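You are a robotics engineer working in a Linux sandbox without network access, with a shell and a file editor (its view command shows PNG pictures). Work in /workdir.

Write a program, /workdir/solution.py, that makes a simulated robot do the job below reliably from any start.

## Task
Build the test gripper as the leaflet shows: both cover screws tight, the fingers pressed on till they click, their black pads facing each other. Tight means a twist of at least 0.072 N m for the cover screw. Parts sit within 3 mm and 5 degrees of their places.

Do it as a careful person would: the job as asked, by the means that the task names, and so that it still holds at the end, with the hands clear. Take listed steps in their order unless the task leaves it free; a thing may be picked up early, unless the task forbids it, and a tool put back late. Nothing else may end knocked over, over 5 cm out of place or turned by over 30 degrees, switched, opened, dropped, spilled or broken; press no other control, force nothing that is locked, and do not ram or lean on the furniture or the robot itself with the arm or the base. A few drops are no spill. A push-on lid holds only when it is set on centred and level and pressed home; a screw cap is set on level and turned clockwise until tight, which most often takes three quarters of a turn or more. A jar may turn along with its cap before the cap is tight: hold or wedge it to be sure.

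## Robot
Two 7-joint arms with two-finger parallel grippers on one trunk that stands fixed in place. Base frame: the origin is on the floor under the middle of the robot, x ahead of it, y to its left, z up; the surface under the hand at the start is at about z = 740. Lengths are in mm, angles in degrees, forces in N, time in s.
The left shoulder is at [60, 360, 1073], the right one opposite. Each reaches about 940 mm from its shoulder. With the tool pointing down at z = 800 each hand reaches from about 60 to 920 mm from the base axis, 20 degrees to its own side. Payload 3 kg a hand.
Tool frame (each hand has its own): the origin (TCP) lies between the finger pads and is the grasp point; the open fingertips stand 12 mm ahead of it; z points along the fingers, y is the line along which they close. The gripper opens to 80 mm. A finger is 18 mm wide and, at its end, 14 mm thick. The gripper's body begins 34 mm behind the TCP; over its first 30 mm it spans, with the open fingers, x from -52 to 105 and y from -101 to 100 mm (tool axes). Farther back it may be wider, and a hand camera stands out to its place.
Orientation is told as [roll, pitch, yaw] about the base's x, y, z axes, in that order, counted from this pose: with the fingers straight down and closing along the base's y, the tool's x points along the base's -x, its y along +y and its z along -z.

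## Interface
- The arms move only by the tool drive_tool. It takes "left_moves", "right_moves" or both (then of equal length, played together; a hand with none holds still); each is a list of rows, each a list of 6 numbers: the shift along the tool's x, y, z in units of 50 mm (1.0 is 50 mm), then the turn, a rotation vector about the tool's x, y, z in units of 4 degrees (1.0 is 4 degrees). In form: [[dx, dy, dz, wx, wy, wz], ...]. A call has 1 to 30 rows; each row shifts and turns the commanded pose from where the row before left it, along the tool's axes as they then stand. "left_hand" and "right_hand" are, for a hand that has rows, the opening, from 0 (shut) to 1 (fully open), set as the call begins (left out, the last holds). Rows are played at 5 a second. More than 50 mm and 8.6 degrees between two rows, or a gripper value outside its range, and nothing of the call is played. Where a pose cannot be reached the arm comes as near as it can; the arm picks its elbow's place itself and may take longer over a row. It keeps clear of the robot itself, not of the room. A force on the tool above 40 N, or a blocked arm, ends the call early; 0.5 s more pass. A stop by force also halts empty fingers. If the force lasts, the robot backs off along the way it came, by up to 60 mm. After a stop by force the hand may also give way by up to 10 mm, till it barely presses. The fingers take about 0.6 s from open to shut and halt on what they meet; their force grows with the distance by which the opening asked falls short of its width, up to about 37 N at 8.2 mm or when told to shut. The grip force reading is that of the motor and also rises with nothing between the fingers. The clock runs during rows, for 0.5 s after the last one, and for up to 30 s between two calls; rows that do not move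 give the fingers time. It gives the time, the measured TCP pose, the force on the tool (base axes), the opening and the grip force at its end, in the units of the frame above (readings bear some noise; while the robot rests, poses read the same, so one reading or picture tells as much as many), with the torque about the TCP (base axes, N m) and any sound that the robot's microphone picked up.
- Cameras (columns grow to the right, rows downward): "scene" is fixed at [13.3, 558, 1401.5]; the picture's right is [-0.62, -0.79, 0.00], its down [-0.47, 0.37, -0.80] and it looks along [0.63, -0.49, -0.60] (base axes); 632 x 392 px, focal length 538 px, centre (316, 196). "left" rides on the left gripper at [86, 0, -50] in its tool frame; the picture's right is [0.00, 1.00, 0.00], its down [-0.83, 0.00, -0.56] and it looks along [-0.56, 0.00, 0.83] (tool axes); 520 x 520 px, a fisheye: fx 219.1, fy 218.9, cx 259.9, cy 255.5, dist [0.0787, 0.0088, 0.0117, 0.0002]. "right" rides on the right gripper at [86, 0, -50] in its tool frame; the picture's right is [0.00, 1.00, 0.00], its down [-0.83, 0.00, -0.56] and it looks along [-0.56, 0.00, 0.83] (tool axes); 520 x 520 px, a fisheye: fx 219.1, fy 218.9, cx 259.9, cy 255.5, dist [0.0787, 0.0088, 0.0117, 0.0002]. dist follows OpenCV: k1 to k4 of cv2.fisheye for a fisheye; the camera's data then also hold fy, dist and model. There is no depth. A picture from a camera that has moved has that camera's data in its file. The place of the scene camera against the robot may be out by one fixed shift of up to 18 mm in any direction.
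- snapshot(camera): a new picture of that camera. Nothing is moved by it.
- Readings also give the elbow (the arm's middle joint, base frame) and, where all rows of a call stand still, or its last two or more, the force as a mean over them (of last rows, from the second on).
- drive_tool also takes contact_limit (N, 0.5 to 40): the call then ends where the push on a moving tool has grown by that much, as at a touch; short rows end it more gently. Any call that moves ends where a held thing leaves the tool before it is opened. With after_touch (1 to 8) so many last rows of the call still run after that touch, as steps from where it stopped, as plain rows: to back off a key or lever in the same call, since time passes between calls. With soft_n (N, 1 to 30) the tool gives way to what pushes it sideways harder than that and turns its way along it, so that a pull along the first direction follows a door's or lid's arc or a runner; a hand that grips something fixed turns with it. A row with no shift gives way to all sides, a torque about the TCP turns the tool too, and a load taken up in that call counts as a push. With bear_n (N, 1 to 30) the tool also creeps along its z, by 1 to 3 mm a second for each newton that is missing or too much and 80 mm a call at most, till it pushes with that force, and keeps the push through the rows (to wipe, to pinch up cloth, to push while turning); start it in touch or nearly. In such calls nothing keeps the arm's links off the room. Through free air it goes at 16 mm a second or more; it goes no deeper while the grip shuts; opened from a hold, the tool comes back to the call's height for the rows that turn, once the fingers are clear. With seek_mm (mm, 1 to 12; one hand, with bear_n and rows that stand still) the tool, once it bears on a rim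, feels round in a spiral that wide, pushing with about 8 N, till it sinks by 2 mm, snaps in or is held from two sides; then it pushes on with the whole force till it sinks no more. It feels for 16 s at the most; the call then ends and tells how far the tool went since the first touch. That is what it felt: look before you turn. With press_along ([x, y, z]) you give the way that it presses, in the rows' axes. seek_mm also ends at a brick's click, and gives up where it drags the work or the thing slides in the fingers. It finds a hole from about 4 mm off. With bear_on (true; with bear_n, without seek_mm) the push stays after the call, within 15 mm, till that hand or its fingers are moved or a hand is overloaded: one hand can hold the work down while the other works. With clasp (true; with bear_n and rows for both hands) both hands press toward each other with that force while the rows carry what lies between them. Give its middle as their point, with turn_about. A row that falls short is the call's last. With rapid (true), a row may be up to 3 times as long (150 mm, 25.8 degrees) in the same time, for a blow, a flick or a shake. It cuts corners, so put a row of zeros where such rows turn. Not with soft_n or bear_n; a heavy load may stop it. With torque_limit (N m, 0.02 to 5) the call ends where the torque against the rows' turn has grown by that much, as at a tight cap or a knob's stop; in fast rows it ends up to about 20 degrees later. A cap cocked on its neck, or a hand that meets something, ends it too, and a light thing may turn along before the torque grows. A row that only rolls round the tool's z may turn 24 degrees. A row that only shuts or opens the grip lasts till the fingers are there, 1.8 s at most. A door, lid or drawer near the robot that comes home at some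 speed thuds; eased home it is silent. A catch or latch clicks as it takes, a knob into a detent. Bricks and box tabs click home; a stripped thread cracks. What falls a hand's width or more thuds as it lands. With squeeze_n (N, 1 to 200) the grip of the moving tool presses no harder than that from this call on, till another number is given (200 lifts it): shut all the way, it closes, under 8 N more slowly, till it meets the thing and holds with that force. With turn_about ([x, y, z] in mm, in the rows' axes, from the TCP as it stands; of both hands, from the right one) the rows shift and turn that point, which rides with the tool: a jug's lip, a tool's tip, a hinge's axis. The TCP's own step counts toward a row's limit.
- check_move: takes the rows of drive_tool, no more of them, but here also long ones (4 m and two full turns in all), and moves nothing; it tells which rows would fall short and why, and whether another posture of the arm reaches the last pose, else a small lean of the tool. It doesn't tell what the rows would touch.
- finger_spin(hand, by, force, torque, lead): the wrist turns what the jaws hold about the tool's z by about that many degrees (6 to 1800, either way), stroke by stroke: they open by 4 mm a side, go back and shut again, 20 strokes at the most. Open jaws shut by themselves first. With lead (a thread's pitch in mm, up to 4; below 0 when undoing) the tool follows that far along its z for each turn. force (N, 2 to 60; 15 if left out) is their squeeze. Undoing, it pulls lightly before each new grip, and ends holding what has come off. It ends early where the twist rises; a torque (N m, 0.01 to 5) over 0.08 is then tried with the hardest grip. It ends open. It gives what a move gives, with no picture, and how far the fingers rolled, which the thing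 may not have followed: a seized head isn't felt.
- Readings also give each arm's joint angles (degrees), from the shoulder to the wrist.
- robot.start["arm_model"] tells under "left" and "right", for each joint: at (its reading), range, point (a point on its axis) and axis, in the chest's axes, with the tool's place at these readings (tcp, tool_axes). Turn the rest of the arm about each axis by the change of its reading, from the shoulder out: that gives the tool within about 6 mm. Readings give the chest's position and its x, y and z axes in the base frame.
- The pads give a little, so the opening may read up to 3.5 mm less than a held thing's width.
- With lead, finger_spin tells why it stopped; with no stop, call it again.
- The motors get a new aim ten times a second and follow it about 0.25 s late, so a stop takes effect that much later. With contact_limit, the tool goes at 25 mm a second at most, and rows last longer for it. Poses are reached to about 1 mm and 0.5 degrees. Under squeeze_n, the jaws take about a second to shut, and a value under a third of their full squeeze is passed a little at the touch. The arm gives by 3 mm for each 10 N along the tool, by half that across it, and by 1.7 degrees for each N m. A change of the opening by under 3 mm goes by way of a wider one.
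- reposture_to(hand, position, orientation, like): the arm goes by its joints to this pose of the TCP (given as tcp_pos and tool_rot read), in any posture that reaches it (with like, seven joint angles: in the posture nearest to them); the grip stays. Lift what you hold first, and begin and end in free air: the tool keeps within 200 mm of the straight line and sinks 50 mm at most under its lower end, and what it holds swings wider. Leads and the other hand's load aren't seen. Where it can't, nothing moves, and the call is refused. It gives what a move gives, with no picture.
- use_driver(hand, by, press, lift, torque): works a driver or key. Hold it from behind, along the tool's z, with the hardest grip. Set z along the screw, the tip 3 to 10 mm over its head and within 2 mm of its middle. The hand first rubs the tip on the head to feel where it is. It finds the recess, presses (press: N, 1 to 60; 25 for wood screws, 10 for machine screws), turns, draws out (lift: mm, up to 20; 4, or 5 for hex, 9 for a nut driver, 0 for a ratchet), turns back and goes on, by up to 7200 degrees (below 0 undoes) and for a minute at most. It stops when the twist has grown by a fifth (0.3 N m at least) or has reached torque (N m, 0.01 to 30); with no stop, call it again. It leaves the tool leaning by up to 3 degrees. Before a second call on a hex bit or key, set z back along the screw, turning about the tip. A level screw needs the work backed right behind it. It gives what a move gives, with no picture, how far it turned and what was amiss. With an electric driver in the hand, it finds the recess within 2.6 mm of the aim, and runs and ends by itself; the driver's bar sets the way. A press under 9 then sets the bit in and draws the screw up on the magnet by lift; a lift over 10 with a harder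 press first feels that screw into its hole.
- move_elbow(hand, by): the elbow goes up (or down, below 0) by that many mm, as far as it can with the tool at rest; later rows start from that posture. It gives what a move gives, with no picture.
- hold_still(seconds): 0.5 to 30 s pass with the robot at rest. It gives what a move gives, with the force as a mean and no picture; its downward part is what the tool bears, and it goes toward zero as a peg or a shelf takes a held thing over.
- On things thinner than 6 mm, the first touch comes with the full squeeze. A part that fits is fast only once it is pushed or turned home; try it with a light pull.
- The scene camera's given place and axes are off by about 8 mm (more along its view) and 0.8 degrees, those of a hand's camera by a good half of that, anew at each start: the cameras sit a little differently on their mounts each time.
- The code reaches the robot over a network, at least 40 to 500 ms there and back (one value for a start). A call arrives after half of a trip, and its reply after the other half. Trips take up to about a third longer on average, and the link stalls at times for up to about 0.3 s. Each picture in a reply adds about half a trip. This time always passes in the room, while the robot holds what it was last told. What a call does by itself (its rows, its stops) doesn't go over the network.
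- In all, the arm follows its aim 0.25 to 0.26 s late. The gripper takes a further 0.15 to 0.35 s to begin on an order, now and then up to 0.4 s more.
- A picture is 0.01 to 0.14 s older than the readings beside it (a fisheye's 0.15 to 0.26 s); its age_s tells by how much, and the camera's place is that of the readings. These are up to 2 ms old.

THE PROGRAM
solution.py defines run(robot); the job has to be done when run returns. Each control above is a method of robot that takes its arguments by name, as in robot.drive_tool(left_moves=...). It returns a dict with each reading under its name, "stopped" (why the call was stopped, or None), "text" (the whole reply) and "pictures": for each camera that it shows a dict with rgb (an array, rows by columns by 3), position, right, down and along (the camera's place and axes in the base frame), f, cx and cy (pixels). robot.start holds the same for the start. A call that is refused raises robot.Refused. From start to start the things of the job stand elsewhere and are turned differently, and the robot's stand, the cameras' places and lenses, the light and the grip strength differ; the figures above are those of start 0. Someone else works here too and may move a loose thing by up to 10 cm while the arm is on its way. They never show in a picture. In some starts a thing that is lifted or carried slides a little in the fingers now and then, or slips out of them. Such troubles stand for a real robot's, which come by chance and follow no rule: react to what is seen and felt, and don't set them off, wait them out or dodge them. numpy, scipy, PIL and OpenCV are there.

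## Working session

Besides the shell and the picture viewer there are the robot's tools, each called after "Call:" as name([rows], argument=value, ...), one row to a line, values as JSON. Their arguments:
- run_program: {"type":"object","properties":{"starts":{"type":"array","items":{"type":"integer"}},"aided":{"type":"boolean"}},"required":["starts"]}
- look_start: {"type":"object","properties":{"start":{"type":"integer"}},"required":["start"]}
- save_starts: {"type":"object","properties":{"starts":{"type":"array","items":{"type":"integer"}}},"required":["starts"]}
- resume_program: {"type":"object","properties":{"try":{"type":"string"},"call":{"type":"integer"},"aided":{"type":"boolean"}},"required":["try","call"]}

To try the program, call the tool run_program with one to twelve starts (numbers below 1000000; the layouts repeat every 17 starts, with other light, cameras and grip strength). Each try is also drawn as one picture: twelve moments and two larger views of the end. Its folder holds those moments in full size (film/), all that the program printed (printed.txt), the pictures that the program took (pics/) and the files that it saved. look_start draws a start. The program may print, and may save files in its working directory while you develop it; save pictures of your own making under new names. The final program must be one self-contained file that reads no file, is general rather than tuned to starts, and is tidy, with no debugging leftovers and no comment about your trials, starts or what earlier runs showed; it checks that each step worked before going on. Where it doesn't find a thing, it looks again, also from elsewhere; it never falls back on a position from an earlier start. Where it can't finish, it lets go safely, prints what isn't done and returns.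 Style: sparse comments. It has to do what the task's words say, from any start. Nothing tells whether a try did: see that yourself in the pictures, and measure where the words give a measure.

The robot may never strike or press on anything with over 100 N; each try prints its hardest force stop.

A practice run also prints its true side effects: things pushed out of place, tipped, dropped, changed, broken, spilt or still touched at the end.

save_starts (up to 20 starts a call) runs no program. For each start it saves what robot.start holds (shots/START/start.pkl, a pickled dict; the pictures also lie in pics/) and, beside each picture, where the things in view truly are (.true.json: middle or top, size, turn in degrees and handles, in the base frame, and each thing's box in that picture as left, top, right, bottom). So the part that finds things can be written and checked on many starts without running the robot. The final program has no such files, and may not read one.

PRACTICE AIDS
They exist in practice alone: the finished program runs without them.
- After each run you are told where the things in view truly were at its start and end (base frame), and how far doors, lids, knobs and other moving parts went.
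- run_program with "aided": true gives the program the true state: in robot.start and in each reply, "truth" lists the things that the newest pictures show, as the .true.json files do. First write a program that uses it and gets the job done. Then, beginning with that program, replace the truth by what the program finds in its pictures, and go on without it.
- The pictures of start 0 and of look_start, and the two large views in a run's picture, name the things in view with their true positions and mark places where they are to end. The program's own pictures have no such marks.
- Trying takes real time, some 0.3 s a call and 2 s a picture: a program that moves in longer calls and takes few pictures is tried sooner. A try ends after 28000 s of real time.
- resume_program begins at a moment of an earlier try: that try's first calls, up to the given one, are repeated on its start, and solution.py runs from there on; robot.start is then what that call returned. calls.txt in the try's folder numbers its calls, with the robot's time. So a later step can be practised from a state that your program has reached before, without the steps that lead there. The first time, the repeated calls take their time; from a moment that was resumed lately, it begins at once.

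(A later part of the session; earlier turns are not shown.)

```bash
cd /workdir; cut -c1-210 runs/026_start1/log.txt | awk '/===== 7/{p=1} p' | head -150
```

```text
 265  464 ===== 7 put the first screw in cpu 31 wall 685
 276  484       locate screw 0.52 [688.36 -87.39 750.82] yaw -1.1 tilt 0.0 err [ 0.4 -0.4  0.8] true yaw 125 tilt 0
 276  484   plan screw right price 2.9 grip 0 w9 open 25 lean 0>0 [511.26  67.14 793.19] yaw 0.0 tilt 0.0
 289  503     hover 0.50 [ 0.1 -0.6 -0. ] off [-0.2  0.3 -0.2]
 290  505     grasped right 7.5
 295  512     track 0.83 moved [-0.1  0.2] 0.5 [461.77  38.84 796.19] yaw 29.5 tilt 0.0
 302  522     ! drive_ ['row 9 (right hand): touch'] [510.6  67.1 820.9] F [ 0.4 -0.2  0.6]
 303  528       ! drive_ ['the right tool went since the first touch: [1.2, -1.9, -3.1]', 'row 3 (right hand): it sank and bears again, or is held from two sides; the commanded pose is now the measured one'] [5
 303  528     felt [ 1.6 -1.8 -3.2] [1.1 1.8 0.3]
 303  528   inserted [ 1.2  -1.27  0.24] yaw 0.1 tilt 0.6 F [1.1 1.8 0.3]
 311  542   track 0.78 moved [ 0.8 -0.7] 0.8 [462.6   38.18 796.19] yaw 28.7 tilt 0.0
 311  542   seated True screw [0.2 0.4 0.3] 2.0 m 0.61 err [-0.7  0.1  0.5] true yaw 120 tilt 0
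 311  542 ===== 8 put the second screw in cpu 35 wall 806
 322  563       locate screw 0.40 [ 713.51 -229.05  742.66] yaw 179.2 tilt 81.5 err [ 0.4 -0.2  1. ] true yaw 60 tilt 80
 322  563   plan screw None None
 322  563   rearrange
 322  563       plan screw right price 32.8 grip 0 w9 open 25 lean 1>1 [ 403.32 -102.92  752.56] yaw 134.2 tilt 81.5
 329  575         hover 0.53 [-0.7 -0.6 -0. ] off [0.  0.3 0.4]
 330  577         grasped right 7.6
 341  594       ~ truth cover screw [408.0, -110.0, 753.0] 13.0 80
 349  609       locate screw 0.44 [ 402.23 -104.2   752.7 ] yaw 136.1 tilt 81.4 err [ 0.6 -0.4  1. ] true yaw 13 tilt 80
 349  609   plan screw None None
 349  609   plan screw left price 16.3 grip 1 w5 open 21 lean 0>82 [520.   208.18 984.16] yaw 90.0 tilt 0.0
 349  609   plan screw left price 17.3 grip 2 w5 open 21 lean 0>82 [520.   208.18 984.11] yaw 90.0 tilt 0.0
 349  609   plan screw left price 18.3 grip 3 w5 open 21 lean 0>82 [520.   208.18 984.06] yaw 90.0 tilt 0.0
 349  609   plan screw right price 15.7 grip 1 w5 open 21 lean 0>82 [ 520.   -131.82  984.16] yaw -90.0 tilt 0.0
 349  609   plan screw right price 16.7 grip 2 w5 open 21 lean 0>82 [ 520.   -131.82  984.11] yaw -90.0 tilt 0.0
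 349  609   plan screw right price 17.7 grip 3 w5 open 21 lean 0>82 [ 520.   -131.82  984.06] yaw -90.0 tilt 0.0
 361  630     hover 0.69 [ 0.  0. -0.] off [-0.2  0.   0.1]
 362  632     grasped right 2.4
 363  633   hand over from right
 372  653     hover 0.69 [-119.2   28.6 -231.4] off [-0.3 -0.6 -0.2]
 373  655     grasped left 7.8
 379  668     track 0.79 moved [ 0.1 -0.2] 0.2 [462.72  38.02 796.19] yaw 28.5 tilt 0.0
 386  677     ! drive_ ['row 5 (left hand): touch'] [414.7  10.1 826.4] F [-0.3  0.   0.3]
 387  680       ! drive_ ['the left tool went since the first touch: [-0.9, 1.4, -6.0]', 'row 3 (left hand): it sank and bears again, or is held from two sides; the commanded pose is now the measured one'] [414
 387  680     felt [-0.7  1.5 -6. ] [ 0.1 -1.   0.7]
 387  680   inserted [-1.26 -0.16  2.94] yaw -0.2 tilt 0.2 F [ 0.1 -1.   0.7]
 395  694   track 0.80 moved [0.8 0.2] 0.5 [463.49  38.23 796.19] yaw 29.0 tilt 0.0
 395  694   seated False screw [ 2.   0.1 -0.2] 1.8 m 0.46 err [-0.2 -0.8 -2. ] true yaw 42 tilt 18
 395  694 TROUBLE in mount the screw does not sit in its place
 395  694   recover
 402  706     look_round
 411  724       track 0.72 moved [-0.2  0.1] 0.0 [463.25  38.28 796.19] yaw 29.0 tilt 0.0
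 411  724       locate screw 0.43 [419.55  15.15 801.3 ] yaw 27.7 tilt 49.8 err [1.5 2.  3.1] true yaw 42 tilt 18
 411  724       discover 3 [] n 10
 420  749       locate screw 0.33 [419.35  15.45 801.91] yaw 29.8 tilt 48.3 err [1.5 2.1 3.9] true yaw 42 tilt 18
 420  749   seated False screw [-7.5 -1.3  8.7] 48.3 m 0.29 err [1.5 2.1 3.9] true yaw 42 tilt 18
 420  749   plan screw left price 11.8 grip 0 w9 open 25 lean 48>0 [413.39  10.67 793.19] yaw 29.0 tilt 0.0
 428  767     hover 0.42 [-0.3 -0.7  0. ] off [0.2 0.5 0.3]
 429  769     grasped left 7.8
 434  775     track 0.82 moved [0.3 0.2] 0.1 [463.53  38.45 796.19] yaw 28.9 tilt 0.0
 441  784     ! drive_ ['row 6 (left hand): touch'] [414.7  11.6 826.1] F [0.1 1.  0.4]
 442  789       ! drive_ ['the left tool went since the first touch: [-2.8, -2.8, -7.7]', 'row 3 (left hand): it sank and bears again, or is held from two sides; the commanded pose is now the measured one'] [41
 442  789     felt [-2.8 -2.9 -8.3] [ 0.1 -0.3  0.6]
 442  789   inserted [-2.47 -1.27 -0.17] yaw -0.2 tilt 0.4 F [ 0.1 -0.3  0.6]
 450  802   track 0.75 moved [-0.9 -0.5] 0.1 [462.64  37.97 796.19] yaw 28.9 tilt 0.0
 450  802 TROUBLE in mount the screw does not sit in its place
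 450  802   recover
 456  812     look_round
 465  830       track 0.70 moved [-0.1  0.3] 0.1 [462.56  38.25 796.19] yaw 29.0 tilt 0.0
 465  830       locate screw 0.47 [398.09   1.97 803.73] yaw -148.1 tilt 81.5 err [-0.4 -0.3  1.1] true yaw 31 tilt 79
 465  830       discover 3 [] n 10
 474  856       locate screw 0.55 [398.2    2.08 803.85] yaw -149.3 tilt 81.4 err [-0.1 -0.4  1.2] true yaw 31 tilt 79
 474  856   seated False screw [16.8  0.4 10.7] 81.4 m 0.22 err [-0.1 -0.4  1.2] true yaw 31 tilt 79
 474  856   plan screw None None
 474  856   plan screw left price 20.5 grip 2 w5 open 21 lean 0>82 [520.   208.25 984.11] yaw 90.0 tilt 0.0
 474  856   plan screw left price 21.3 grip 3 w5 open 21 lean 0>82 [520.   208.25 984.06] yaw 90.0 tilt 0.0
 474  856   plan screw right price 21.4 grip 2 w5 open 21 lean 0>82 [ 520.   -131.75  984.11] yaw -90.0 tilt 0.0
 474  856   plan screw right price 22.3 grip 3 w5 open 21 lean 0>82 [ 520.   -131.75  984.06] yaw -90.0 tilt 0.0
 484  871     hover 0.73 [ 0.5 -0.2  0. ] off [ 1.7  0.4 -0. ]
 485  873     grasped left 2.4
 486  874   hand over from left
 495  893     hover 0.73 [-122.1 -206.4 -179.7] off [-0.   0.6  0.5]
 496  895     grasped right 8.0
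 502  910     track 0.84 moved [ 0.1 -0.2] 0.1 [462.71  38.07 796.19] yaw 28.9 tilt 0.0
 505  916     ! drive_ ['row 9 (right hand): touch'] [412.2   9.9 817.6] F [-1.  -0.9 -0.3]
 505  916   inserted [ 0.84  0.18 -0.56] yaw 0.1 tilt 0.1 F [-1.  -0.9 -0.3]
 513  930   track 0.78 moved [ 0.1 -0.4] 0.3 [462.84  37.66 796.19] yaw 29.2 tilt 0.0
 513  930   seated True screw [ 0.4 -0.2  0.2] 0.6 m 0.61 err [-0.4 -0.1  0.4] true yaw 29 tilt 0
 513  930 ===== 9 tighten the screws cpu 69 wall 1304
 519  942       locate screwdriver 0.47 [ 480.95 -399.46  757.31] yaw -88.9 tilt 87.0 err [-0.   1.4 -2.4] true yaw -89 tilt 0
 519  942   plan screwdriver right price 16.1 grip 0 w32 open 48 lean 3>90 [ 520.   -132.34  845.19] yaw -90.0 tilt 0.0
 529  959     hover 0.59 [-1.6 -0.5 -0.1] off [ 0.5  1.1 -0.2]
 530  961     grasped right 31.2
 531  962   hand over from right
 533  968     ! drive_ ['row 15 (right hand): the held thing left the tool; the commanded pose is now the measured one'] [ 511.2 -163.   966.4] F [ 1.   0.4 -1.4]
 533  968   TROUBLE in hand_over the right arm did not get there: stopped in row 15 (right hand): the held thing left the tool; the commanded pose is now the measured one
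 533  968   recover
 537  978     look_round
 540  981       ~ truth kit screwdriver [507.0, -128.0, 765.0] -89.0 0
 546  993       discover 3 [('screwdriver', [507, -127, 763])] n 10
 552 1005       locate screwdriver 0.37 [ 501.43 -228.86  757.65] yaw -91.6 tilt 87.2 err [-2.6  1.  -2.3] true yaw -89 tilt 0
 552 1005   plan screwdriver right price 15.6 grip 0 w32 open 48 lean 3>90 [ 520.   -132.34  845.19] yaw -90.0 tilt 0.0
 563 1019     hover 0.43 [ 0.2 -0.9 -0. ] off [-0.1  0.4  0.1]
 564 1022     grasped right 31.4
 565 1023   hand over from right
 576 1039     hold screwdriver 0.33 moved [ 0.3 -0.   0.5] [ 0.  -0.5 -0.2] gap 31.3 origin [140.2  -0.6   4.3] err [-2.4  3.1  1. ] 
 584 1046     hold screwdriver 0.37 moved [ 0.6  0.1 -0.3] [-0.5 -0.4 -0.5] gap 31.3 origin [140.7  -1.7   5. ] err [-1.6  3.5  0.3] 
 590 1057     hover 0.17 [-369.1  130.8 -861.2] off [ 0.7  0.3 -0.5]
 591 1059     grasped left 32.9
 594 1068   drive
 599 1077     hold screwdriver 0.73 moved [ 0.1 -0.   0.4] [-0.8  0.   0.1] gap 32.9 origin [  0.9   2.4 173.9] err [-2.8 -0.1  0.7] 
 599 1077     track 0.66 moved [-0.5 -0.2] 0.0 [462.3   37.48 796.19] yaw 29.2 tilt 0.0
 605 1085     screws z [np.float64(-2.8), np.float64(-3.0)] ['err [ 0.1 -0.7  0.4] true yaw 120 tilt 0', 'err [-0.5 -0.3  0.2] true yaw 29 tilt 0']
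 606 1143     ! use_dr ['turned: 688.0'] [511.1  65.8 986.5] F [ 0.3 -1.1 -0.9]
 612 1154     hold screwdriver 0.72 moved [ 0.2  0.  -0. ] [0.2 0.4 0.2] gap 31.6 origin [  2.1   1.7 173.9] err [-2.9  0.6 -0. ] 
 612 1154     track 0.64 moved [-0.3  0.1] 0.1 [462.03  37.57 796.19] yaw 29.1 tilt 0.0
 617 1161     screws z [np.float64(-3.4), np.float64(-3.0)] ['err [-0.2 -0.7  1.7] true yaw 157 tilt 0', 'err [-0.8 -0.2  0.2] true yaw 29 tilt 0']
 618 1228     ! use_dr ['turned: 301.0'] [511.4  64.7 988.9] F [-0.7  0.3 -0.9]
 625 1240     hold screwdriver 0.69 moved [-0.6 -0.   3.6] [ 0.4  0.2 -0. ] gap 31.2 origin [  2.1   0.3 177.5] err [-2.4  0.6  0.1] 
 625 1240     track 0.64 moved [ 0.1 -0.2] 0.0 [462.1   37.41 796.19] yaw 29.1 tilt 0.0
 630 1248     screws z [np.float64(-5.0), np.float64(-3.0)] ['err [-0.1 -0.9  1.2] true yaw 58 tilt 0', 'err [-0.7 -0.3  0.2] true yaw 29 tilt 0']
 631 1313     ! use_dr ['turned: 625.0'] [510.6  65.2 994. ] F [ 0.4  0.2 -0.3]
 637 1324     hold screwdriver 0.49 moved [ 0.4  0.1 10.4] [-0.3  0.5 -0. ] gap 30.7 origin [  3.9   1.4 187.9] err [-3.9 -2.7 -0.1] 
 637 1324     track 0.65 moved [ 0.1 -0.1] 0.1 [462.24  37.28 796.19] yaw 29.0 tilt 0.0
 643 1332     screws z [np.float64(-6.6), np.float64(-3.0)] ['err [ 0.1 -1.1  0.6] true yaw 62 tilt 0', 'err [-0.6 -0.4  0.2] true yaw 29 tilt 0']
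 644 1395     ! use_dr ['turned: 0.0', 'stopped: the bit has found no recess'] [510.3  67.3 989.9] F [-0.9  0.8  1.6]
 651 1404     hold screwdriver 0.53 moved [-0.2  0.  -0.9] [-0.1  1.4 -0. ] gap 30.7 origin [  8.4   1.7 186.9] err [-3.2 -2.7  1.1] 
 651 1404     track 0.65 moved [-0.9 -0.3] 0.1 [461.39  37.01 796.19] yaw 29.1 tilt 0.0
 655 1410     screws z [np.float64(-6.6), np.float64(-3.0)] ['err [-0.8 -1.3  0.6] true yaw 62 tilt 0', 'err [-1.4 -0.7  0.2] true yaw 29 tilt 0']
 656 1425     ! use_dr ['turned: 0.0', 'stopped: the bit has slid off the head'] [515.8  64.6 988.3] F [ 0.5 -0.6  0. ]
 663 1433     hold screwdriver 0.58 moved [-0.   0.  -0.1] [-0.1  0.3  0. ] gap 30.7 origin [  9.3   2.  186.7] err [-3.6 -3.1  1. ] 
 663 1433     track 0.65 moved [0.2 0.1] 0.0 [461.61  37.06 796.19] yaw 29.0 tilt 0.0
 669 1442     screws z [np.float64(-6.5), np.float64(-3.0)] ['err [-0.5 -1.3  0.6] true yaw 62 tilt 0', 'err [-1.2 -0.6  0.2] true yaw 29 tilt 0']
 670 1456     ! use_dr ['turned: 0.0', 'stopped: the bit has slid off the head'] [518.3  63.1 984.1] F [-0.7  0.3 -0.9]
 677 1464     hold screwdriver 0.57 moved [-0.1  0.   0. ] [-0.  0.  0.] gap 30.7 origin [  9.3   2.1 186.7] err [-3.  -2.8  0.7] 
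 677 1464     track 0.65 moved [0.  0.2] 0.0 [461.61  37.28 796.19] yaw 29.1 tilt 0.0
 683 1472     screws z [np.float64(-6.7), np.float64(-3.0)] ['err [-0.5 -1.   0.5] true yaw 62 tilt 0', 'err [-1.2 -0.4  0.2] true yaw 29 tilt 0']
 684 1488     ! use_dr ['turned: 0.0', 'stopped: the bit has slid off the head'] [517.9  62.8 987.1] F [1.1 0.7 0.4]
 691 1495     hold screwdriver 0.57 moved [-0.2  0.   0.1] [-0.2 -0.   0.1] gap 30.7 origin [  9.    2.7 186.8] err [-3.6 -2.1  0.7] 
 691 1495     track 0.65 moved [-0.2 -0.1] 0.0 [461.38  37.18 796.19] yaw 29.1 tilt 0.0
 697 1504     screws z [np.float64(-6.6), np.float64(-3.0)] ['err [-0.8 -1.1  0.6] true yaw 62 tilt 0', 'err [-1.4 -0.5  0.2] true yaw 29 tilt 0']
 698 1521     ! use_dr ['turned: 51.0', 'stopped: the bit has slid off the head'] [513.9  60.9 989. ] F [ 0.2  0.1 -0.9]
 705 1530     hold screwdriver 0.57 moved [ 0.2 -0.   0. ] [-0.5  0.3  0.2] gap 30.7 origin [ 10.1   4.2 186.8] err [-3.2 -1.8  1. ] 
 705 1530     track 0.64 moved [0.2 0.1] 0.0 [461.54  37.26 796.19] yaw 29.0 tilt 0.0
 707 1535     screws z [np.float64(-6.2), np.float64(-3.0)] ['err [-0.6 -1.1  1. ] true yaw 31 tilt 0', 'err [-1.3 -0.4  0.2] true yaw 29 tilt 0']
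 708 1550     ! use_dr ['turned: 51.0', 'stopped: the bit has slid off the head'] [517.1  59.  986.6] F [ 0.5  1.  -1.3]
 715 1560     hold screwdriver 0.74 moved [ 0.1 -0.   2. ] [-0.6  0.7  0.2] gap 30.9 origin [ 12.5   6.1 188.6] err [-3.1  0.1  0.9] 
 715 1560     track 0.64 moved [-0.1  0.1] 0.0 [461.48  37.4  796.19] yaw 29.0 tilt 0.0
 718 1565     screws z [np.float64(-6.4), np.float64(-3.0)] ['err [-0.6 -1.   0.8] true yaw 7 tilt 0', 'err [-1.4 -0.2  0.2] true yaw 29 tilt 0']
 719 1622     ! use_dr ['turned: 263.0'] [518.3  59.2 996.5] F [-0.1  0.4 -0.6]
 726 1634     hold screwdriver 0.54 moved [ 0.2 -0.  -0.5] [ 0.2 -2.9  0. ] gap 30.9 origin [  3.3   5.3 188.5] err [-1.5  3.3  0.8] 
 726 1634     track 0.66 moved [0.4 0. ] 0.0 [461.86  37.41 796.19] yaw 29.0 tilt 0.0
 732 1643     screws z [np.float64(-6.5), np.float64(-3.0)] ['err [-0.2 -1.   1.7] true yaw 175 tilt 0', 'err [-1.  -0.2  0.2] true yaw 29 tilt 0']
 733 1706     ! use_dr ['turned: 0.0', 'stopped: the bit has found no recess'] [509.3  59.6 991.4] F [-0.2  0.2 -0.8]
 740 1714     hold screwdriver 0.57 moved [ 0.1 -0.   0.1] [-0.  -0.3 -0. ] gap 30.9 origin [  2.3   5.3 188.6] err [-1.9  2.9  0.7] 
 740 1714     track 0.66 moved [ 0.1 -0. ] 0.1 [461.91  37.41 796.19] yaw 28.9 tilt 0.0
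 745 1722     screws z [np.float64(-6.5), np.float64(-3.0)] ['err [-0.1 -0.1  1.7] true yaw 175 tilt 0', 'err [-1.  -0.1  0.2] true yaw 29 tilt 0']
 746 1785     ! use_dr ['turned: 0.0', 'stopped: the bit has found no recess'] [509.2  60.7 991.6] F [-0.2  0.2  0.6]
```

```bash
cd /workdir; cut -c1-200 runs/026_start1/log.txt | tail -22; for s in 0 8 2; do echo START $s; cut -c1-170 runs/026_start$s/log.txt | awk '/===== 9/{p=1} /===== 11/{p=0} p' | grep -v track; done
```

```text
 780 1846       ! drive_ ['row 4 (right hand): touch'] [ 478.7 -259.4  768.3] F [0.3 1.1 0.2]
 790 1864       locate screwdriver 0.45 [ 476.89 -399.28  757.76] yaw -91.6 tilt 87.2 err [-1.3  0.6 -2.3] true yaw -91 tilt 0
 790 1864   plan screwdriver right price 16.0 grip 0 w32 open 48 lean 3>90 [ 520.   -132.59  845.19] yaw -90.0 tilt 0.0
 802 1881     hover 0.59 [ 0.4 -0.1 -0.1] off [-0.8  0.9 -0.1]
 803 1883     grasped right 31.2
 804 1884   hand over from right
 815 1900     hold screwdriver 0.62 moved [-0.1  0.1  0.5] [-0.1 -1.  -0.2] gap 30.9 origin [139.1  -0.3   5.2] err [-0.3  4.2  1.6] 
 823 1908     hold screwdriver 0.61 moved [-0.  0. -0.] [ 0.1 -0.1 -0. ] gap 30.9 origin [139.1  -0.4   5.5] err [-0.5  3.6  0.8] 
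 826 1915     hover 0.23 [-368.6  132.1 -860.4] off [ 0.3  0.  -0.1]
 827 1917     grasped left 32.8
 830 1926   drive
 835 1935     hold screwdriver 0.70 moved [-0.  0.  1.] [0.  0.3 0.1] gap 32.8 origin [  1.1  -0.  174.9] err [-3.5 -0.8  1.1] 
 835 1935     track 0.68 moved [-0.5 -0.3] 0.0 [461.43  37.14 796.19] yaw 28.8 tilt 0.0
 839 1941     screws z [np.float64(-8.0), np.float64(-3.0)] ['err [-0.6 -0.4  0.2] true yaw 175 tilt 0', 'err [-1.5 -0.4  0.2] true yaw 29 tilt 0']
 840 1962     ! use_dr ['turned: 67.0', 'stopped: the twist has grown'] [511.3  63.5 978.9] F [-0.1  0.2  0.2]
 846 1969     track 0.69 moved [0.2 0.2] 0.0 [461.65  37.33 796.19] yaw 28.9 tilt 0.0
 846 1969   driven [57.  -0.  -8.7] err [-0.4 -0.1 -0.5] true yaw 95 tilt 0
 846 1969   drive
 852 1976     hold screwdriver 0.71 moved [ 0.6 -0.  -0.4] [-0.  -0.1  0.2] gap 32.8 origin [  1.3  -0.  174.5] err [-3.7 -0.4  0.9] 
 852 1976     track 0.66 moved [ 0.1 -0.3] 0.1 [461.8   37.02 796.19] yaw 28.8 tilt 0.0
 856 1982     screws z [np.float64(-8.7), np.float64(-3.0)] ['err [-0.2 -0.5 -0.5] true yaw 95 tilt 0', 'err [-1.1 -0.4  0.2] true yaw 29 tilt 0']
 857 2042     aborted
START 0
 325  545 ===== 9 tighten the screws cpu 45 wall 807
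 332  560       locate screwdriver 0.47 [ 468.34 -301.25  757.92] yaw -90.6 tilt 87.2 err [-0.5  0.6 -2.1] true yaw -90 tilt 0
 332  560   plan screwdriver right price 15.6 grip 0 w32 open 48 lean 3>90 [ 520.   -186.13  845.08] yaw -90.0 tilt 0.0
 344  576     hover 0.61 [ 0.6  0.1 -0. ] off [-0.1  0.1  0.1]
 345  578     grasped right 31.5
 346  579   hand over from right
 357  594     hold screwdriver 0.54 moved [-0.3  0.   0.8] [-0.1 -0.1 -0.3] gap 31.5 origin [139.6  -0.8   3.6] err [-0.5  3.1  1.2] 
 365  601     hold screwdriver 0.54 moved [-0.3  0.   0.3] [-0.  -0.3 -0.2] gap 31.5 origin [139.3  -1.1   4.7] err [-0.8  3.3  1.7] 
 367  607     hover 0.26 [-368.9  182.8 -860.8] off [-0.2  0.1  0.3]
 368  609     grasped left 32.8
 371  618   drive
 376  626     hold screwdriver 0.72 moved [-0.5 -0.   0.5] [0.3 0.4 0. ] gap 32.8 origin [  0.3  -1.  174.7] err [-3.6 -0.2  0.8] 
 381  633     screws z [np.float64(-2.3), np.float64(-3.0)] ['err [-0.4 -0.8  0.7] true yaw 47 tilt 0', 'err [-0.4 -0.4  0.1] true yaw -151 tilt 0']
 382  689     ! use_dr ['turned: 716.0'] [509.6 -15.9 986.9] F [ 0.9 -1.1 -1.1]
 389  702     hold screwdriver 0.71 moved [ 0.1 -0.   0. ] [-0.3  0.5  0. ] gap 32.8 origin [  1.8  -0.2 174.7] err [-3.6 -0.3  0.8] 
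 395  710     screws z [np.float64(-2.3), np.float64(-3.0)] ['err [-0.3 -0.6  2.8] true yaw 30 tilt 0', 'err [-0.3 -0.4  0.1] true yaw -151 tilt 0']
 396  771     ! use_dr ['turned: 998.0'] [509.3 -14.3 985.5] F [ 0.4  0.2 -0.2]
 404  784     hold screwdriver 0.75 moved [ 0.2 -0.   0.2] [-0.1  0.8 -0. ] gap 32.8 origin [  4.5   0.2 174.9] err [-3.7 -0.3  1. ] 
 407  789     screws z [np.float64(-3.5), np.float64(-3.0)] ['err [-0.3 -0.1  3.5] true yaw 127 tilt 0', 'err [-0.3  0.   0.1] true yaw -151 tilt 0']
 408  829     ! use_dr ['turned: 462.0', 'stopped: the twist has grown'] [509.2 -16.5 979.3] F [-1. -1.  1.]
 419  838     hold screwdriver 0.75 moved [ 0.1 -0.  -0. ] [-0.2  0.7 -0.1] gap 32.8 origin [  6.7   0.7 174.8] err [-3.2 -0.   1.6] 
 425  846     screws z [np.float64(-6.5), np.float64(-3.0)] ['err [-0.2 -0.4  1.6] true yaw 8 tilt 0', 'err [-0.2 -0.   0.1] true yaw -151 tilt 0']
 426  856     ! use_dr ['turned: 0.0', 'stopped: the twist has grown'] [509.8 -18.1 979.1] F [-0.2  0.7  0. ]
 437  866     hold screwdriver 0.77 moved [ 0. -0. -0.] [ 0.  -0.1 -0.1] gap 32.7 origin [  6.5   0.5 174.8] err [-3.4  0.1  0.9] 
 441  872     screws z [np.float64(-6.6), np.float64(-3.0)] ['err [-0.  -0.4  1.5] true yaw -2 tilt 0', 'err [-0.1 -0.   0.1] true yaw -151 tilt 0']
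 442  883     ! use_dr ['turned: 0.0', 'stopped: the twist has grown'] [513.1 -19.  979.1] F [ 0.  -0.5  1.2]
 453  893     hold screwdriver 0.76 moved [ 0.2 -0.  -0.1] [-0.   0.1 -0.1] gap 32.7 origin [  7.    0.6 174.6] err [-3.5 -0.8  1.4] 
 456  898     screws z [np.float64(-6.9), np.float64(-3.0)] ['err [-0.1 -0.2  1.1] true yaw -11 tilt 0', 'err [-0.1  0.   0.1] true yaw -151 tilt 0']
 457  908     ! use_dr ['turned: 5.0', 'stopped: the twist has grown'] [511.9 -18.2 979.3] F [ 0.2  0.  -0.3]
 468  918     hold screwdriver 0.74 moved [-0. -0. -0.] [ 0.   0.1 -0.1] gap 32.7 origin [  7.1   0.5 174.6] err [-3.8 -0.3  1.3] 
 471  924     screws z [np.float64(-7.1), np.float64(-3.0)] ['err [-0.2 -0.4  1. ] true yaw -18 tilt 0', 'err [-0.2 -0.1  0.1] true yaw -151 tilt 0']
 472  937     ! use_dr ['turned: 0.0', 'stopped: the twist has grown'] [511.7 -17.3 979.1] F [-0.6 -0.7  0.2]
 483  948     hold screwdriver 0.77 moved [ 0. -0. -0.] [-0.   0.2 -0.1] gap 32.7 origin [  7.7   0.6 174.5] err [-4.1 -0.9  1.2] 
 489  956     screws z [np.float64(-6.9), np.float64(-3.0)] ['err [-0.1 -0.6  1.2] true yaw -29 tilt 0', 'err [-0.1 -0.1  0.1] true yaw -151 tilt 0']
 490  968     ! use_dr ['turned: 0.0', 'stopped: the twist has grown'] [513.2 -18.  979.2] F [-0.1 -0.7  0. ]
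 496  974   driven [57.   0.  -7.9] err [-0.5 -0.2  0.2] true yaw -39 tilt 0
 496  974   drive
 501  979     hold screwdriver 0.67 moved [ 0.2 -0.  -0. ] [ 0.1 -0.2 -0.1] gap 32.8 origin [  7.4   0.1 174.5] err [-3.4 -0.8  1.6] 
 507  987     screws z [np.float64(-7.9), np.float64(-4.5)] ['err [-0.  -1.6  0.2] true yaw -39 tilt 0', 'err [ 0.3 -0.3 -1.4] true yaw -155 tilt 0']
 508 1044     ! use_dr ['turned: 699.0'] [393.   -8.5 988.1] F [ 0.7  0.3 -0.4]
 514 1054     hold screwdriver 0.68 moved [ 0.3 -0.   0.1] [-0.1  1.4 -0.1] gap 32.6 origin [ 11.9   0.4 174.4] err [-4.  -0.3  1.2] 
 520 1062     screws z [np.float64(-7.9), np.float64(-5.9)] ['err [-0.2 -2.   0.2] true yaw -39 tilt 0', 'err [ 0.1 -0.3 -0.8] true yaw -115 tilt 0']
 521 1110     ! use_dr ['turned: 709.0'] [393.3  -9.2 986.5] F [-0.7  0.5 -1.1]
 527 1121     hold screwdriver 0.67 moved [ 0.2 -0.  -0.1] [-0.2  1.2 -0.1] gap 32.4 origin [ 15.7   0.9 174. ] err [-4.1  0.3  1.4] 
 533 1129     screws z [np.float64(-7.9), np.float64(-6.0)] ['err [-0.2 -2.   0.2] true yaw -39 tilt 0', 'err [0.2 0.  0. ] true yaw -114 tilt 0']
 534 1177     ! use_dr ['turned: 728.0'] [394.   -8.9 984. ] F [-0.6  0.4 -0.2]
 542 1190     hold screwdriver 0.66 moved [ 0.2  0.  -0. ] [-0.   1.3 -0. ] gap 32.3 origin [ 19.8   0.9 173.6] err [-3.5 -0.3  1.8] 
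 548 1197     screws z [np.float64(-7.9), np.float64(-8.6)] ['err [-0.2 -2.2  0.2] true yaw -39 tilt 0', 'err [ 0.3 -0.1 -0.5] true yaw -119 tilt 0']
 549 1211     ! use_dr ['turned: 35.0', 'stopped: the twist has grown'] [397.2 -10.4 979.2] F [-0.5  1.   1. ]
 555 1219   driven [-57.    0.   -8.6] err [ 0.2  0.2 -0.5] true yaw 171 tilt 0
 555 1219   hand over from left
 563 1235     hold screwdriver 0.66 moved [ 0.2  0.  -0.3] [-0.   0.5  0.1] gap 32.3 origin [ 21.3   1.1 173.1] err [0.3 4.1 1.1] 
 571 1242     hold screwdriver 0.68 moved [ 0.2  0.  -0.1] [ 0.  -0.   0.1] gap 32.3 origin [ 21.4   1.1 173. ] err [-0.5  4.4  1.5] 
 576 1250     hover 0.33 [-474.8  186.9 -662.9] off [ 0.4  0.1 -0.4]
 577 1252     grasped right 31.0
 585 1271 ===== 10 put the screwdriver back cpu 64 wall 2031
 592 1281     locate screwdriver 0.49 [ 467.22 -301.92  757.49] yaw -91.5 tilt 87.1 err [-0.   0.9 -2.4] true yaw -91 tilt 0
START 8
 376  598 ===== 9 tighten the screws cpu 42 wall 946
 382  608       locate screwdriver 0.48 [ 469.24 -351.21  757.5 ] yaw -90.3 tilt 87.0 err [-0.2  0.6 -2.2] true yaw -90 tilt 0
 382  608   plan screwdriver right price 15.9 grip 0 w32 open 48 lean 3>90 [ 520.   -179.62  845.19] yaw -90.0 tilt 0.0
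 393  622     hover 0.67 [-0.4  0.3 -0.1] off [-0.1 -0.6  0.3]
 394  624     grasped right 31.5
 395  625   hand over from right
 406  640     hold screwdriver 0.61 moved [-0.5  0.   0.6] [ 0.  -0.1 -0.1] gap 31.4 origin [139.4  -0.3   3.7] err [-0.2  3.2  1.1] 
 412  644     hold screwdriver 0.60 moved [-0.2  0.   0. ] [-0.1 -0.  -0. ] gap 31.4 origin [139.2  -0.3   3.8] err [0.  3.4 1.4] 
 418  652     hover 0.26 [-368.3  178.8 -863.1] off [-0.6 -0.1 -0.2]
 419  654     grasped left 32.6
 422  662   drive
 427  671     hold screwdriver 0.74 moved [ 0.4 -0.   0.4] [-0.2 -0.1 -0.1] gap 32.6 origin [ -0.6   0.5 174.2] err [-3.  -0.5  1. ] 
 433  677     screws z [np.float64(-3.5), np.float64(-3.0)] ['err [-0.2 -0.6 -0.3] true yaw 88 tilt 0', 'err [-0.2  0.3  0.2] true yaw -36 tilt 0']
 434  742     ! use_dr ['turned: 1028.0'] [592.3  -9.6 986.3] F [ 0.   0.5 -0.9]
 441  753     hold screwdriver 0.75 moved [ 0.4 -0.   0.1] [-0.1  1.  -0.1] gap 32.5 origin [  2.7   0.9 174.2] err [-3.5  0.1  0.7] 
 447  760     screws z [np.float64(-3.4), np.float64(-3.0)] ['err [-0.1 -0.5  2.8] true yaw 139 tilt 0', 'err [-0.1  0.4  0.2] true yaw -36 tilt 0']
 448  807     ! use_dr ['turned: 696.0'] [590.5  -9.3 984.1] F [-0.3  0.7 -1.1]
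 456  820     hold screwdriver 0.75 moved [-0. -0. -0.] [-0.1  0.4  0. ] gap 32.7 origin [  3.9   1.1 174.2] err [-3.5 -0.5  1.2] 
 462  827     screws z [np.float64(-5.3), np.float64(-3.0)] ['err [-0.4 -1.   1.9] true yaw 131 tilt 0', 'err [-0.4 -0.   0.2] true yaw -36 tilt 0']
 463  858     ! use_dr ['turned: 428.0', 'stopped: the twist has grown'] [591.9  -7.9 978.5] F [-0.4  0.  -0.2]
 475  873     hold screwdriver 0.75 moved [ 0.3 -0.  -0.1] [-0.   0.3 -0. ] gap 32.4 origin [  5.1   1.2 174.1] err [-3.  -0.4  1.3] 
 481  880     screws z [np.float64(-7.0), np.float64(-3.0)] ['err [ 0.1 -0.5  1.2] true yaw 49 tilt 0', 'err [0.1 0.5 0.2] true yaw -36 tilt 0']
 482  892     ! use_dr ['turned: 0.0', 'stopped: the twist has grown'] [594.2 -11.5 978.4] F [ 1.  -0.2 -0.1]
 493  902     hold screwdriver 0.77 moved [ 0.3 -0.  -0.2] [-0.   0.2 -0.1] gap 32.4 origin [  5.9   1.3 173.9] err [-3.2 -0.   1.6] 
 494  905     screws z [np.float64(-6.1), np.float64(-3.0)] ['err [ 0.2 -0.5  2.1] true yaw 39 tilt 0', 'err [0.2 0.3 0.2] true yaw -36 tilt 0']
 495  920     ! use_dr ['turned: 0.0', 'stopped: the twist has grown'] [594.1 -11.3 978.5] F [-0.1 -0.5 -0.2]
 506  930     hold screwdriver 0.79 moved [ 0.  -0.   0.1] [ 0.   0.2 -0.1] gap 32.4 origin [  6.5   1.2 173.9] err [-3.8 -0.5  1.1] 
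 507  933     screws z [np.float64(-5.7), np.float64(-3.0)] ['err [ 0.1 -0.7  2.5] true yaw 28 tilt 0', 'err [0.1 0.2 0.2] true yaw -36 tilt 0']
 508  947     ! use_dr ['turned: 0.0', 'stopped: the twist has grown'] [593.7 -12.  978.4] F [0.5 1.1 0.2]
 519  958     hold screwdriver 0.78 moved [ 0.  -0.   0.1] [ 0.   0.1 -0.1] gap 32.3 origin [  6.8   1.1 174. ] err [-3.5 -0.1  0.9] 
 525  964     screws z [np.float64(-6.5), np.float64(-3.0)] ['err [ 0.1 -0.7  1.7] true yaw 20 tilt 0', 'err [ 0.1 -0.7  0.2] true yaw -36 tilt 0']
 526  978     ! use_dr ['turned: 0.0', 'stopped: the twist has grown'] [594.5 -10.7 978.3] F [ 0.1  0.4 -0.2]
 537  989     hold screwdriver 0.78 moved [-0.2  0.   0.3] [ 0.2 -0.3 -0. ] gap 32.3 origin [  5.6   0.7 174.3] err [-4.   0.3  0.9] 
 543  995     screws z [np.float64(-6.4), np.float64(-3.0)] ['err [ 0.  -0.8  1.8] true yaw 11 tilt 0', 'err [ 0.1 -0.   0.2] true yaw -37 tilt 0']
 544 1007     ! use_dr ['turned: 0.0', 'stopped: the twist has grown'] [595.3 -10.6 978.4] F [-0.8 -2.   0.3]
 550 1012   driven [57.  0. -7.] err [ 0.7 -0.6  1.1] true yaw 1 tilt 0
 550 1012   drive
 555 1017     hold screwdriver 0.70 moved [ 0.7 -0.  -0.5] [ 0.   0.2 -0.1] gap 32.2 origin [  6.9   0.6 173.8] err [-3.6 -0.2  1.8] 
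 561 1024     screws z [np.float64(-7.0), np.float64(-3.6)] ['err [113.  -19.4  -3.9] true yaw -45 tilt 0', 'err [ 0.6 -0.3 -0.4] true yaw -45 tilt 0']
 562 1081     ! use_dr ['turned: 669.0'] [477.4   6.9 986.8] F [-0.2  0.1 -2.7]
 568 1091     hold screwdriver 0.70 moved [ 0.2 -0.  -0. ] [-0.   1.1 -0.1] gap 32.1 origin [ 10.4   0.6 173.6] err [-4.2 -0.3  2.1] 
 573 1097     screws z [np.float64(-7.0), np.float64(-4.6)] ['err [112.9 -19.4  -1.9] true yaw -28 tilt 0', 'err [ 0.5 -0.2  0.6] true yaw -28 tilt 0']
 574 1149     ! use_dr ['turned: 709.0'] [478.    6.3 985.1] F [ 0.2  0.3 -1. ]
 580 1159     hold screwdriver 0.72 moved [ 0.4 -0.  -0.2] [-0.2  1.2 -0.1] gap 32.0 origin [ 14.6   1.1 173.1] err [-4.1 -0.5  1.2] 
 586 1166     screws z [np.float64(-7.0), np.float64(-6.5)] ['err [113.  -19.4  -0.9] true yaw -25 tilt 0', 'err [ 0.6 -0.4 -0.4] true yaw -25 tilt 0']
 587 1215     ! use_dr ['turned: 763.0', 'stopped: the twist has grown'] [479.7   5.3 978.4] F [ 0.2 -0.1  0.4]
 593 1220   driven [-57.    0.   -8.7] err [ 0.5 -0.2 -0.5] true yaw -86 tilt 0
 593 1220   hand over from left
 604 1238     hold screwdriver 0.65 moved [ 0.4  0.  -0. ] [-0.1  1.4  0. ] gap 31.7 origin [ 19.2   1.4 172.6] err [-0.2  3.9  1.5] 
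 612 1244     hold screwdriver 0.67 moved [0. 0. 0.] [0.  0.  0.2] gap 31.7 origin [ 19.2   1.4 172.7] err [0.5 3.8 1.2] 
 614 1249     hover 0.31 [-475.   177.4 -664.7] off [-0.5 -0.1 -0.2]
 615 1250     grasped right 30.6
 621 1265     ! drive_ ['row 4 (right hand): touch'] [ 470.4 -212.5  765.7] F [0.1 0.  0.4]
 623 1268 ===== 10 put the screwdriver back cpu 61 wall 2134
 630 1278     locate screwdriver 0.47 [ 468.54 -353.91  757.76] yaw -91.8 tilt 87.1 err [-0.2 -0.1 -2. ] true yaw -91 tilt 0
START 2
 382  628 ===== 9 tighten the screws cpu 48 wall 922
 388  639       locate screwdriver 0.45 [ 478.97 -427.15  757.82] yaw -89.4 tilt 87.1 err [-0.1  0.7 -2. ] true yaw -89 tilt 0
 388  639   plan screwdriver right price 16.4 grip 0 w32 open 48 lean 3>90 [ 520.   -230.    845.11] yaw -90.0 tilt 0.0
 400  656     hover 0.59 [-1.2 -0.3  0. ] off [ 0.2  0.4 -0.9]
 401  657     grasped right 31.1
 402  659   hand over from right
 413  674     hold screwdriver 0.54 moved [-0.8 -0.   0.8] [ 0.  -1.1 -0. ] gap 31.1 origin [139.3  -0.1   5.1] err [-0.2  3.6  0.8] 
 421  680     hold screwdriver 0.53 moved [-0.2 -0.   0.1] [-0.1 -0.1  0. ] gap 31.2 origin [139.1  -0.1   5.5] err [0.3 3.6 1.7] 
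 427  689     hover 0.27 [-368.4  229.3 -862.2] off [-0.1 -0.8  0.4]
 428  691     grasped left 32.8
 431  700   drive
 436  708     hold screwdriver 0.64 moved [ 0.2 -0.   0.2] [ 0.4 -0.3  0.1] gap 32.8 origin [ -0.9  -1.4 174.6] err [-3.8  0.2  0.9] 
 438  712     screws z [np.float64(-4.3), np.float64(-3.0)] ['err [ 1.4 -0.4 -1.2] true yaw 14 tilt 0', 'err [115.4  -1.3   0.1] true yaw 14 tilt 0']
 439  768     ! use_dr ['turned: 121.0'] [401.6 -76.9 988.9] F [-0.4 -0.1 -0.8]
 446  780     hold screwdriver 0.68 moved [ 0.  -0.   0.2] [-0.4 -0.2  0.1] gap 32.7 origin [ -1.5  -0.3 174.8] err [-4.  -0.2  1.4] 
 452  787     screws z [np.float64(-4.9), np.float64(-3.0)] ['err [ 1.4 -0.5 -0.8] true yaw -29 tilt 0', 'err [115.4  -1.3   1.1] true yaw -29 tilt 0']
 453  836     ! use_dr ['turned: 677.0'] [396.1 -71.5 986.6] F [ 0.4  0.2 -1.3]
 460  848     hold screwdriver 0.67 moved [ 0.  -0.  -0.2] [-0.1  0.8 -0.1] gap 32.4 origin [  1.   -0.1 174.6] err [-3.8 -0.3  1.8] 
 466  856     screws z [np.float64(-6.1), np.float64(-3.0)] ['err [ 1.3 -0.3  0. ] true yaw -31 tilt 0', 'err [115.3  -1.4   3.1] true yaw -31 tilt 0']
 467  915     ! use_dr ['turned: 958.0'] [397.1 -71.  984. ] F [-1.  -0.6 -0.4]
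 475  928     hold screwdriver 0.69 moved [ 0.2 -0.  -0.4] [ 0.3  2.1 -0.1] gap 32.3 origin [  7.4  -1.1 174.1] err [-3.5 -0.7  1.4] 
 481  935     screws z [np.float64(-8.2), np.float64(-3.0)] ['err [ 1.2 -0.6 -0. ] true yaw 57 tilt 0', 'err [115.3  -1.5   5.1] true yaw 57 tilt 0']
 482  950     ! use_dr ['turned: 19.0', 'stopped: the twist has grown'] [401.9 -74.5 978.8] F [ 0.2  1.  -0.2]
 488  958   driven [57.  -0.  -8.5] err [ 1.2 -0.2 -0.4] true yaw -16 tilt 0
 488  958   drive
 494  964     hold screwdriver 0.71 moved [-1.   0.   0.6] [-0.1  0.9 -0.1] gap 32.2 origin [  9.2  -0.9 174.5] err [-3.7  0.1  1.5] 
 499  971     screws z [np.float64(-8.5), np.float64(-3.7)] ['err [ 0.1 -0.4 -0.4] true yaw -16 tilt 0', 'err [ 0.2 -0.5 -0.6] true yaw 48 tilt 0']
 500 1036     ! use_dr ['turned: 919.0'] [510.7 -70.9 987. ] F [-0.6  0.5 -1.2]
 506 1046     hold screwdriver 0.70 moved [ 0.3  0.  -0.2] [-0.2  1.2 -0.2] gap 31.4 origin [ 13.   -0.2 174.1] err [-3.   0.3  1.4] 
 512 1054     screws z [np.float64(-8.5), np.float64(-3.8)] ['err [ 0.  -0.6 -0.4] true yaw -16 tilt 0', 'err [ 0.  -0.7  1.3] true yaw 164 tilt 0']
 513 1110     ! use_dr ['turned: 1018.0'] [510.8 -70.8 984.6] F [-0.7 -0.5 -0.3]
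 520 1122     hold screwdriver 0.69 moved [-0.1  0.   0.1] [-0.1  1.9 -0.2] gap 31.5 origin [ 18.6   0.1 173.7] err [-2.8  0.   1.1] 
 526 1129     screws z [np.float64(-8.5), np.float64(-6.3)] ['err [ 0.4 -0.5 -0.4] true yaw -16 tilt 0', 'err [114.5   0.5   1.8] true yaw -16 tilt 0']
 527 1156     ! use_dr ['turned: 204.0', 'stopped: the twist has grown'] [514.6 -71.9 978.9] F [0.1 0.6 0.5]
 533 1161   driven [-57.    0.   -7.9] err [ 0.6 -0.5  0.2] true yaw 15 tilt 0
 533 1161   hand over from left
 544 1180     hold screwdriver 0.69 moved [ 0.5  0.  -0.4] [-0.1  0.7 -0.1] gap 31.5 origin [ 21.4   0.4 173.1] err [0.1 4.  1.2] 
 552 1186     hold screwdriver 0.70 moved [ 0.3  0.  -0.2] [ 0.  -0.   0.1] gap 31.5 origin [ 21.5   0.5 172.9] err [0.  4.3 1.7] 
 558 1195     hover 0.33 [-474.8  230.3 -664. ] off [ 0.1  0.2 -0.7]
 559 1197     grasped right 30.9
 565 1212     ! drive_ ['row 4 (right hand): touch'] [ 477.2 -286.3  765.5] F [0.7 0.2 0.4]
 567 1215 ===== 10 put the screwdriver back cpu 60 wall 1919
 574 1226     locate screwdriver 0.50 [ 478.76 -427.61  757.86] yaw -90.7 tilt 87.3 err [ 0.   0.3 -2.3] true yaw -90 tilt 0
```

```bash
cd /workdir; cut -c1-230 runs/026_start8/log.txt | awk '/===== 6/{p=1} /===== 7/{p=0} p'; for s in 0 1 2 8; do grep -E "=====|end" runs/026_start$s/log.txt | awk '{printf "%s ", $2}'; echo; done
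```

```text
 205  314 ===== 6 put the cover on cpu 27 wall 510
 212  329       locate cover 0.82 [ 640.05 -279.71  758.14] yaw 89.9 tilt 0.0 err [0.1 0.3 0.1] true yaw -90 tilt 0
 212  329   plan cover right price 3.4 grip 0 w54 open 70 lean 0>0 [536.71  -3.25 796.19] yaw -0.0 tilt 0.0
 219  339     hover 0.81 [0.1 0.2 0. ] off [ 0.4 -0.2  0.2]
 220  341     grasped right 53.0
 225  348     track 0.62 moved [ 0.2 -0.3] 0.3 [536.91  -3.56 796.19] yaw -0.3 tilt 0.0
 236  360     ! drive_ ['row 6 (right hand): touch'] [537.4  -4.3 812.4] F [ 2.1  0.6 -0.7]
 237  377       ! drive_ ['the right tool went since the first touch: [-0.8, -5.3, -2.0]'] [536.7  -8.9 808.5] F [-2.1 -0.6  0.7]
 237  377     felt [-0.7 -4.6 -3.9] [-2.1 -0.6  0.7]
 237  377   inserted [-0.59 -5.28 -0.85] yaw -1.4 tilt 0.2 F [-2.1 -0.6  0.7]
 245  390   track 0.54 moved [-1.5 -6.2] 1.4 [535.44  -9.8  796.19] yaw -1.8 tilt 0.0
 245  390 TROUBLE in mount the cover does not sit in its place
 245  390   recover
 253  408     look_round
 262  425       TROUBLE in track the work is not where it was
 262  425   recover
 267  433   find_work
 276  448     look_round
 285  469       track 0.45 moved [-0.2  0.7] 0.3 [535.2   -9.06 796.19] yaw -1.4 tilt 0.0
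 285  469       discover 3 [] n 10
 291  478       locate cover 0.78 [535.57  -8.78 795.68] yaw 178.2 tilt 0.1 err [-0.4  0.2 -0.3] true yaw 178 tilt 0
 291  478   seated True cover [ 0.4  0.3 -0.5] 0.4 m 0.16 err [-0.4  0.2 -0.3] true yaw 178 tilt 0
34 141 201 254 269 331 347 416 479 545 1271 1281 1331 1391 1454 1487 
36 140 209 273 290 357 382 464 542 930 
33 143 246 302 324 383 451 509 568 628 1215 1226 1243 1301 1398 1428 
31 123 181 238 252 300 314 478 537 598 1268 1278 1324 1386 1446 1482 
```

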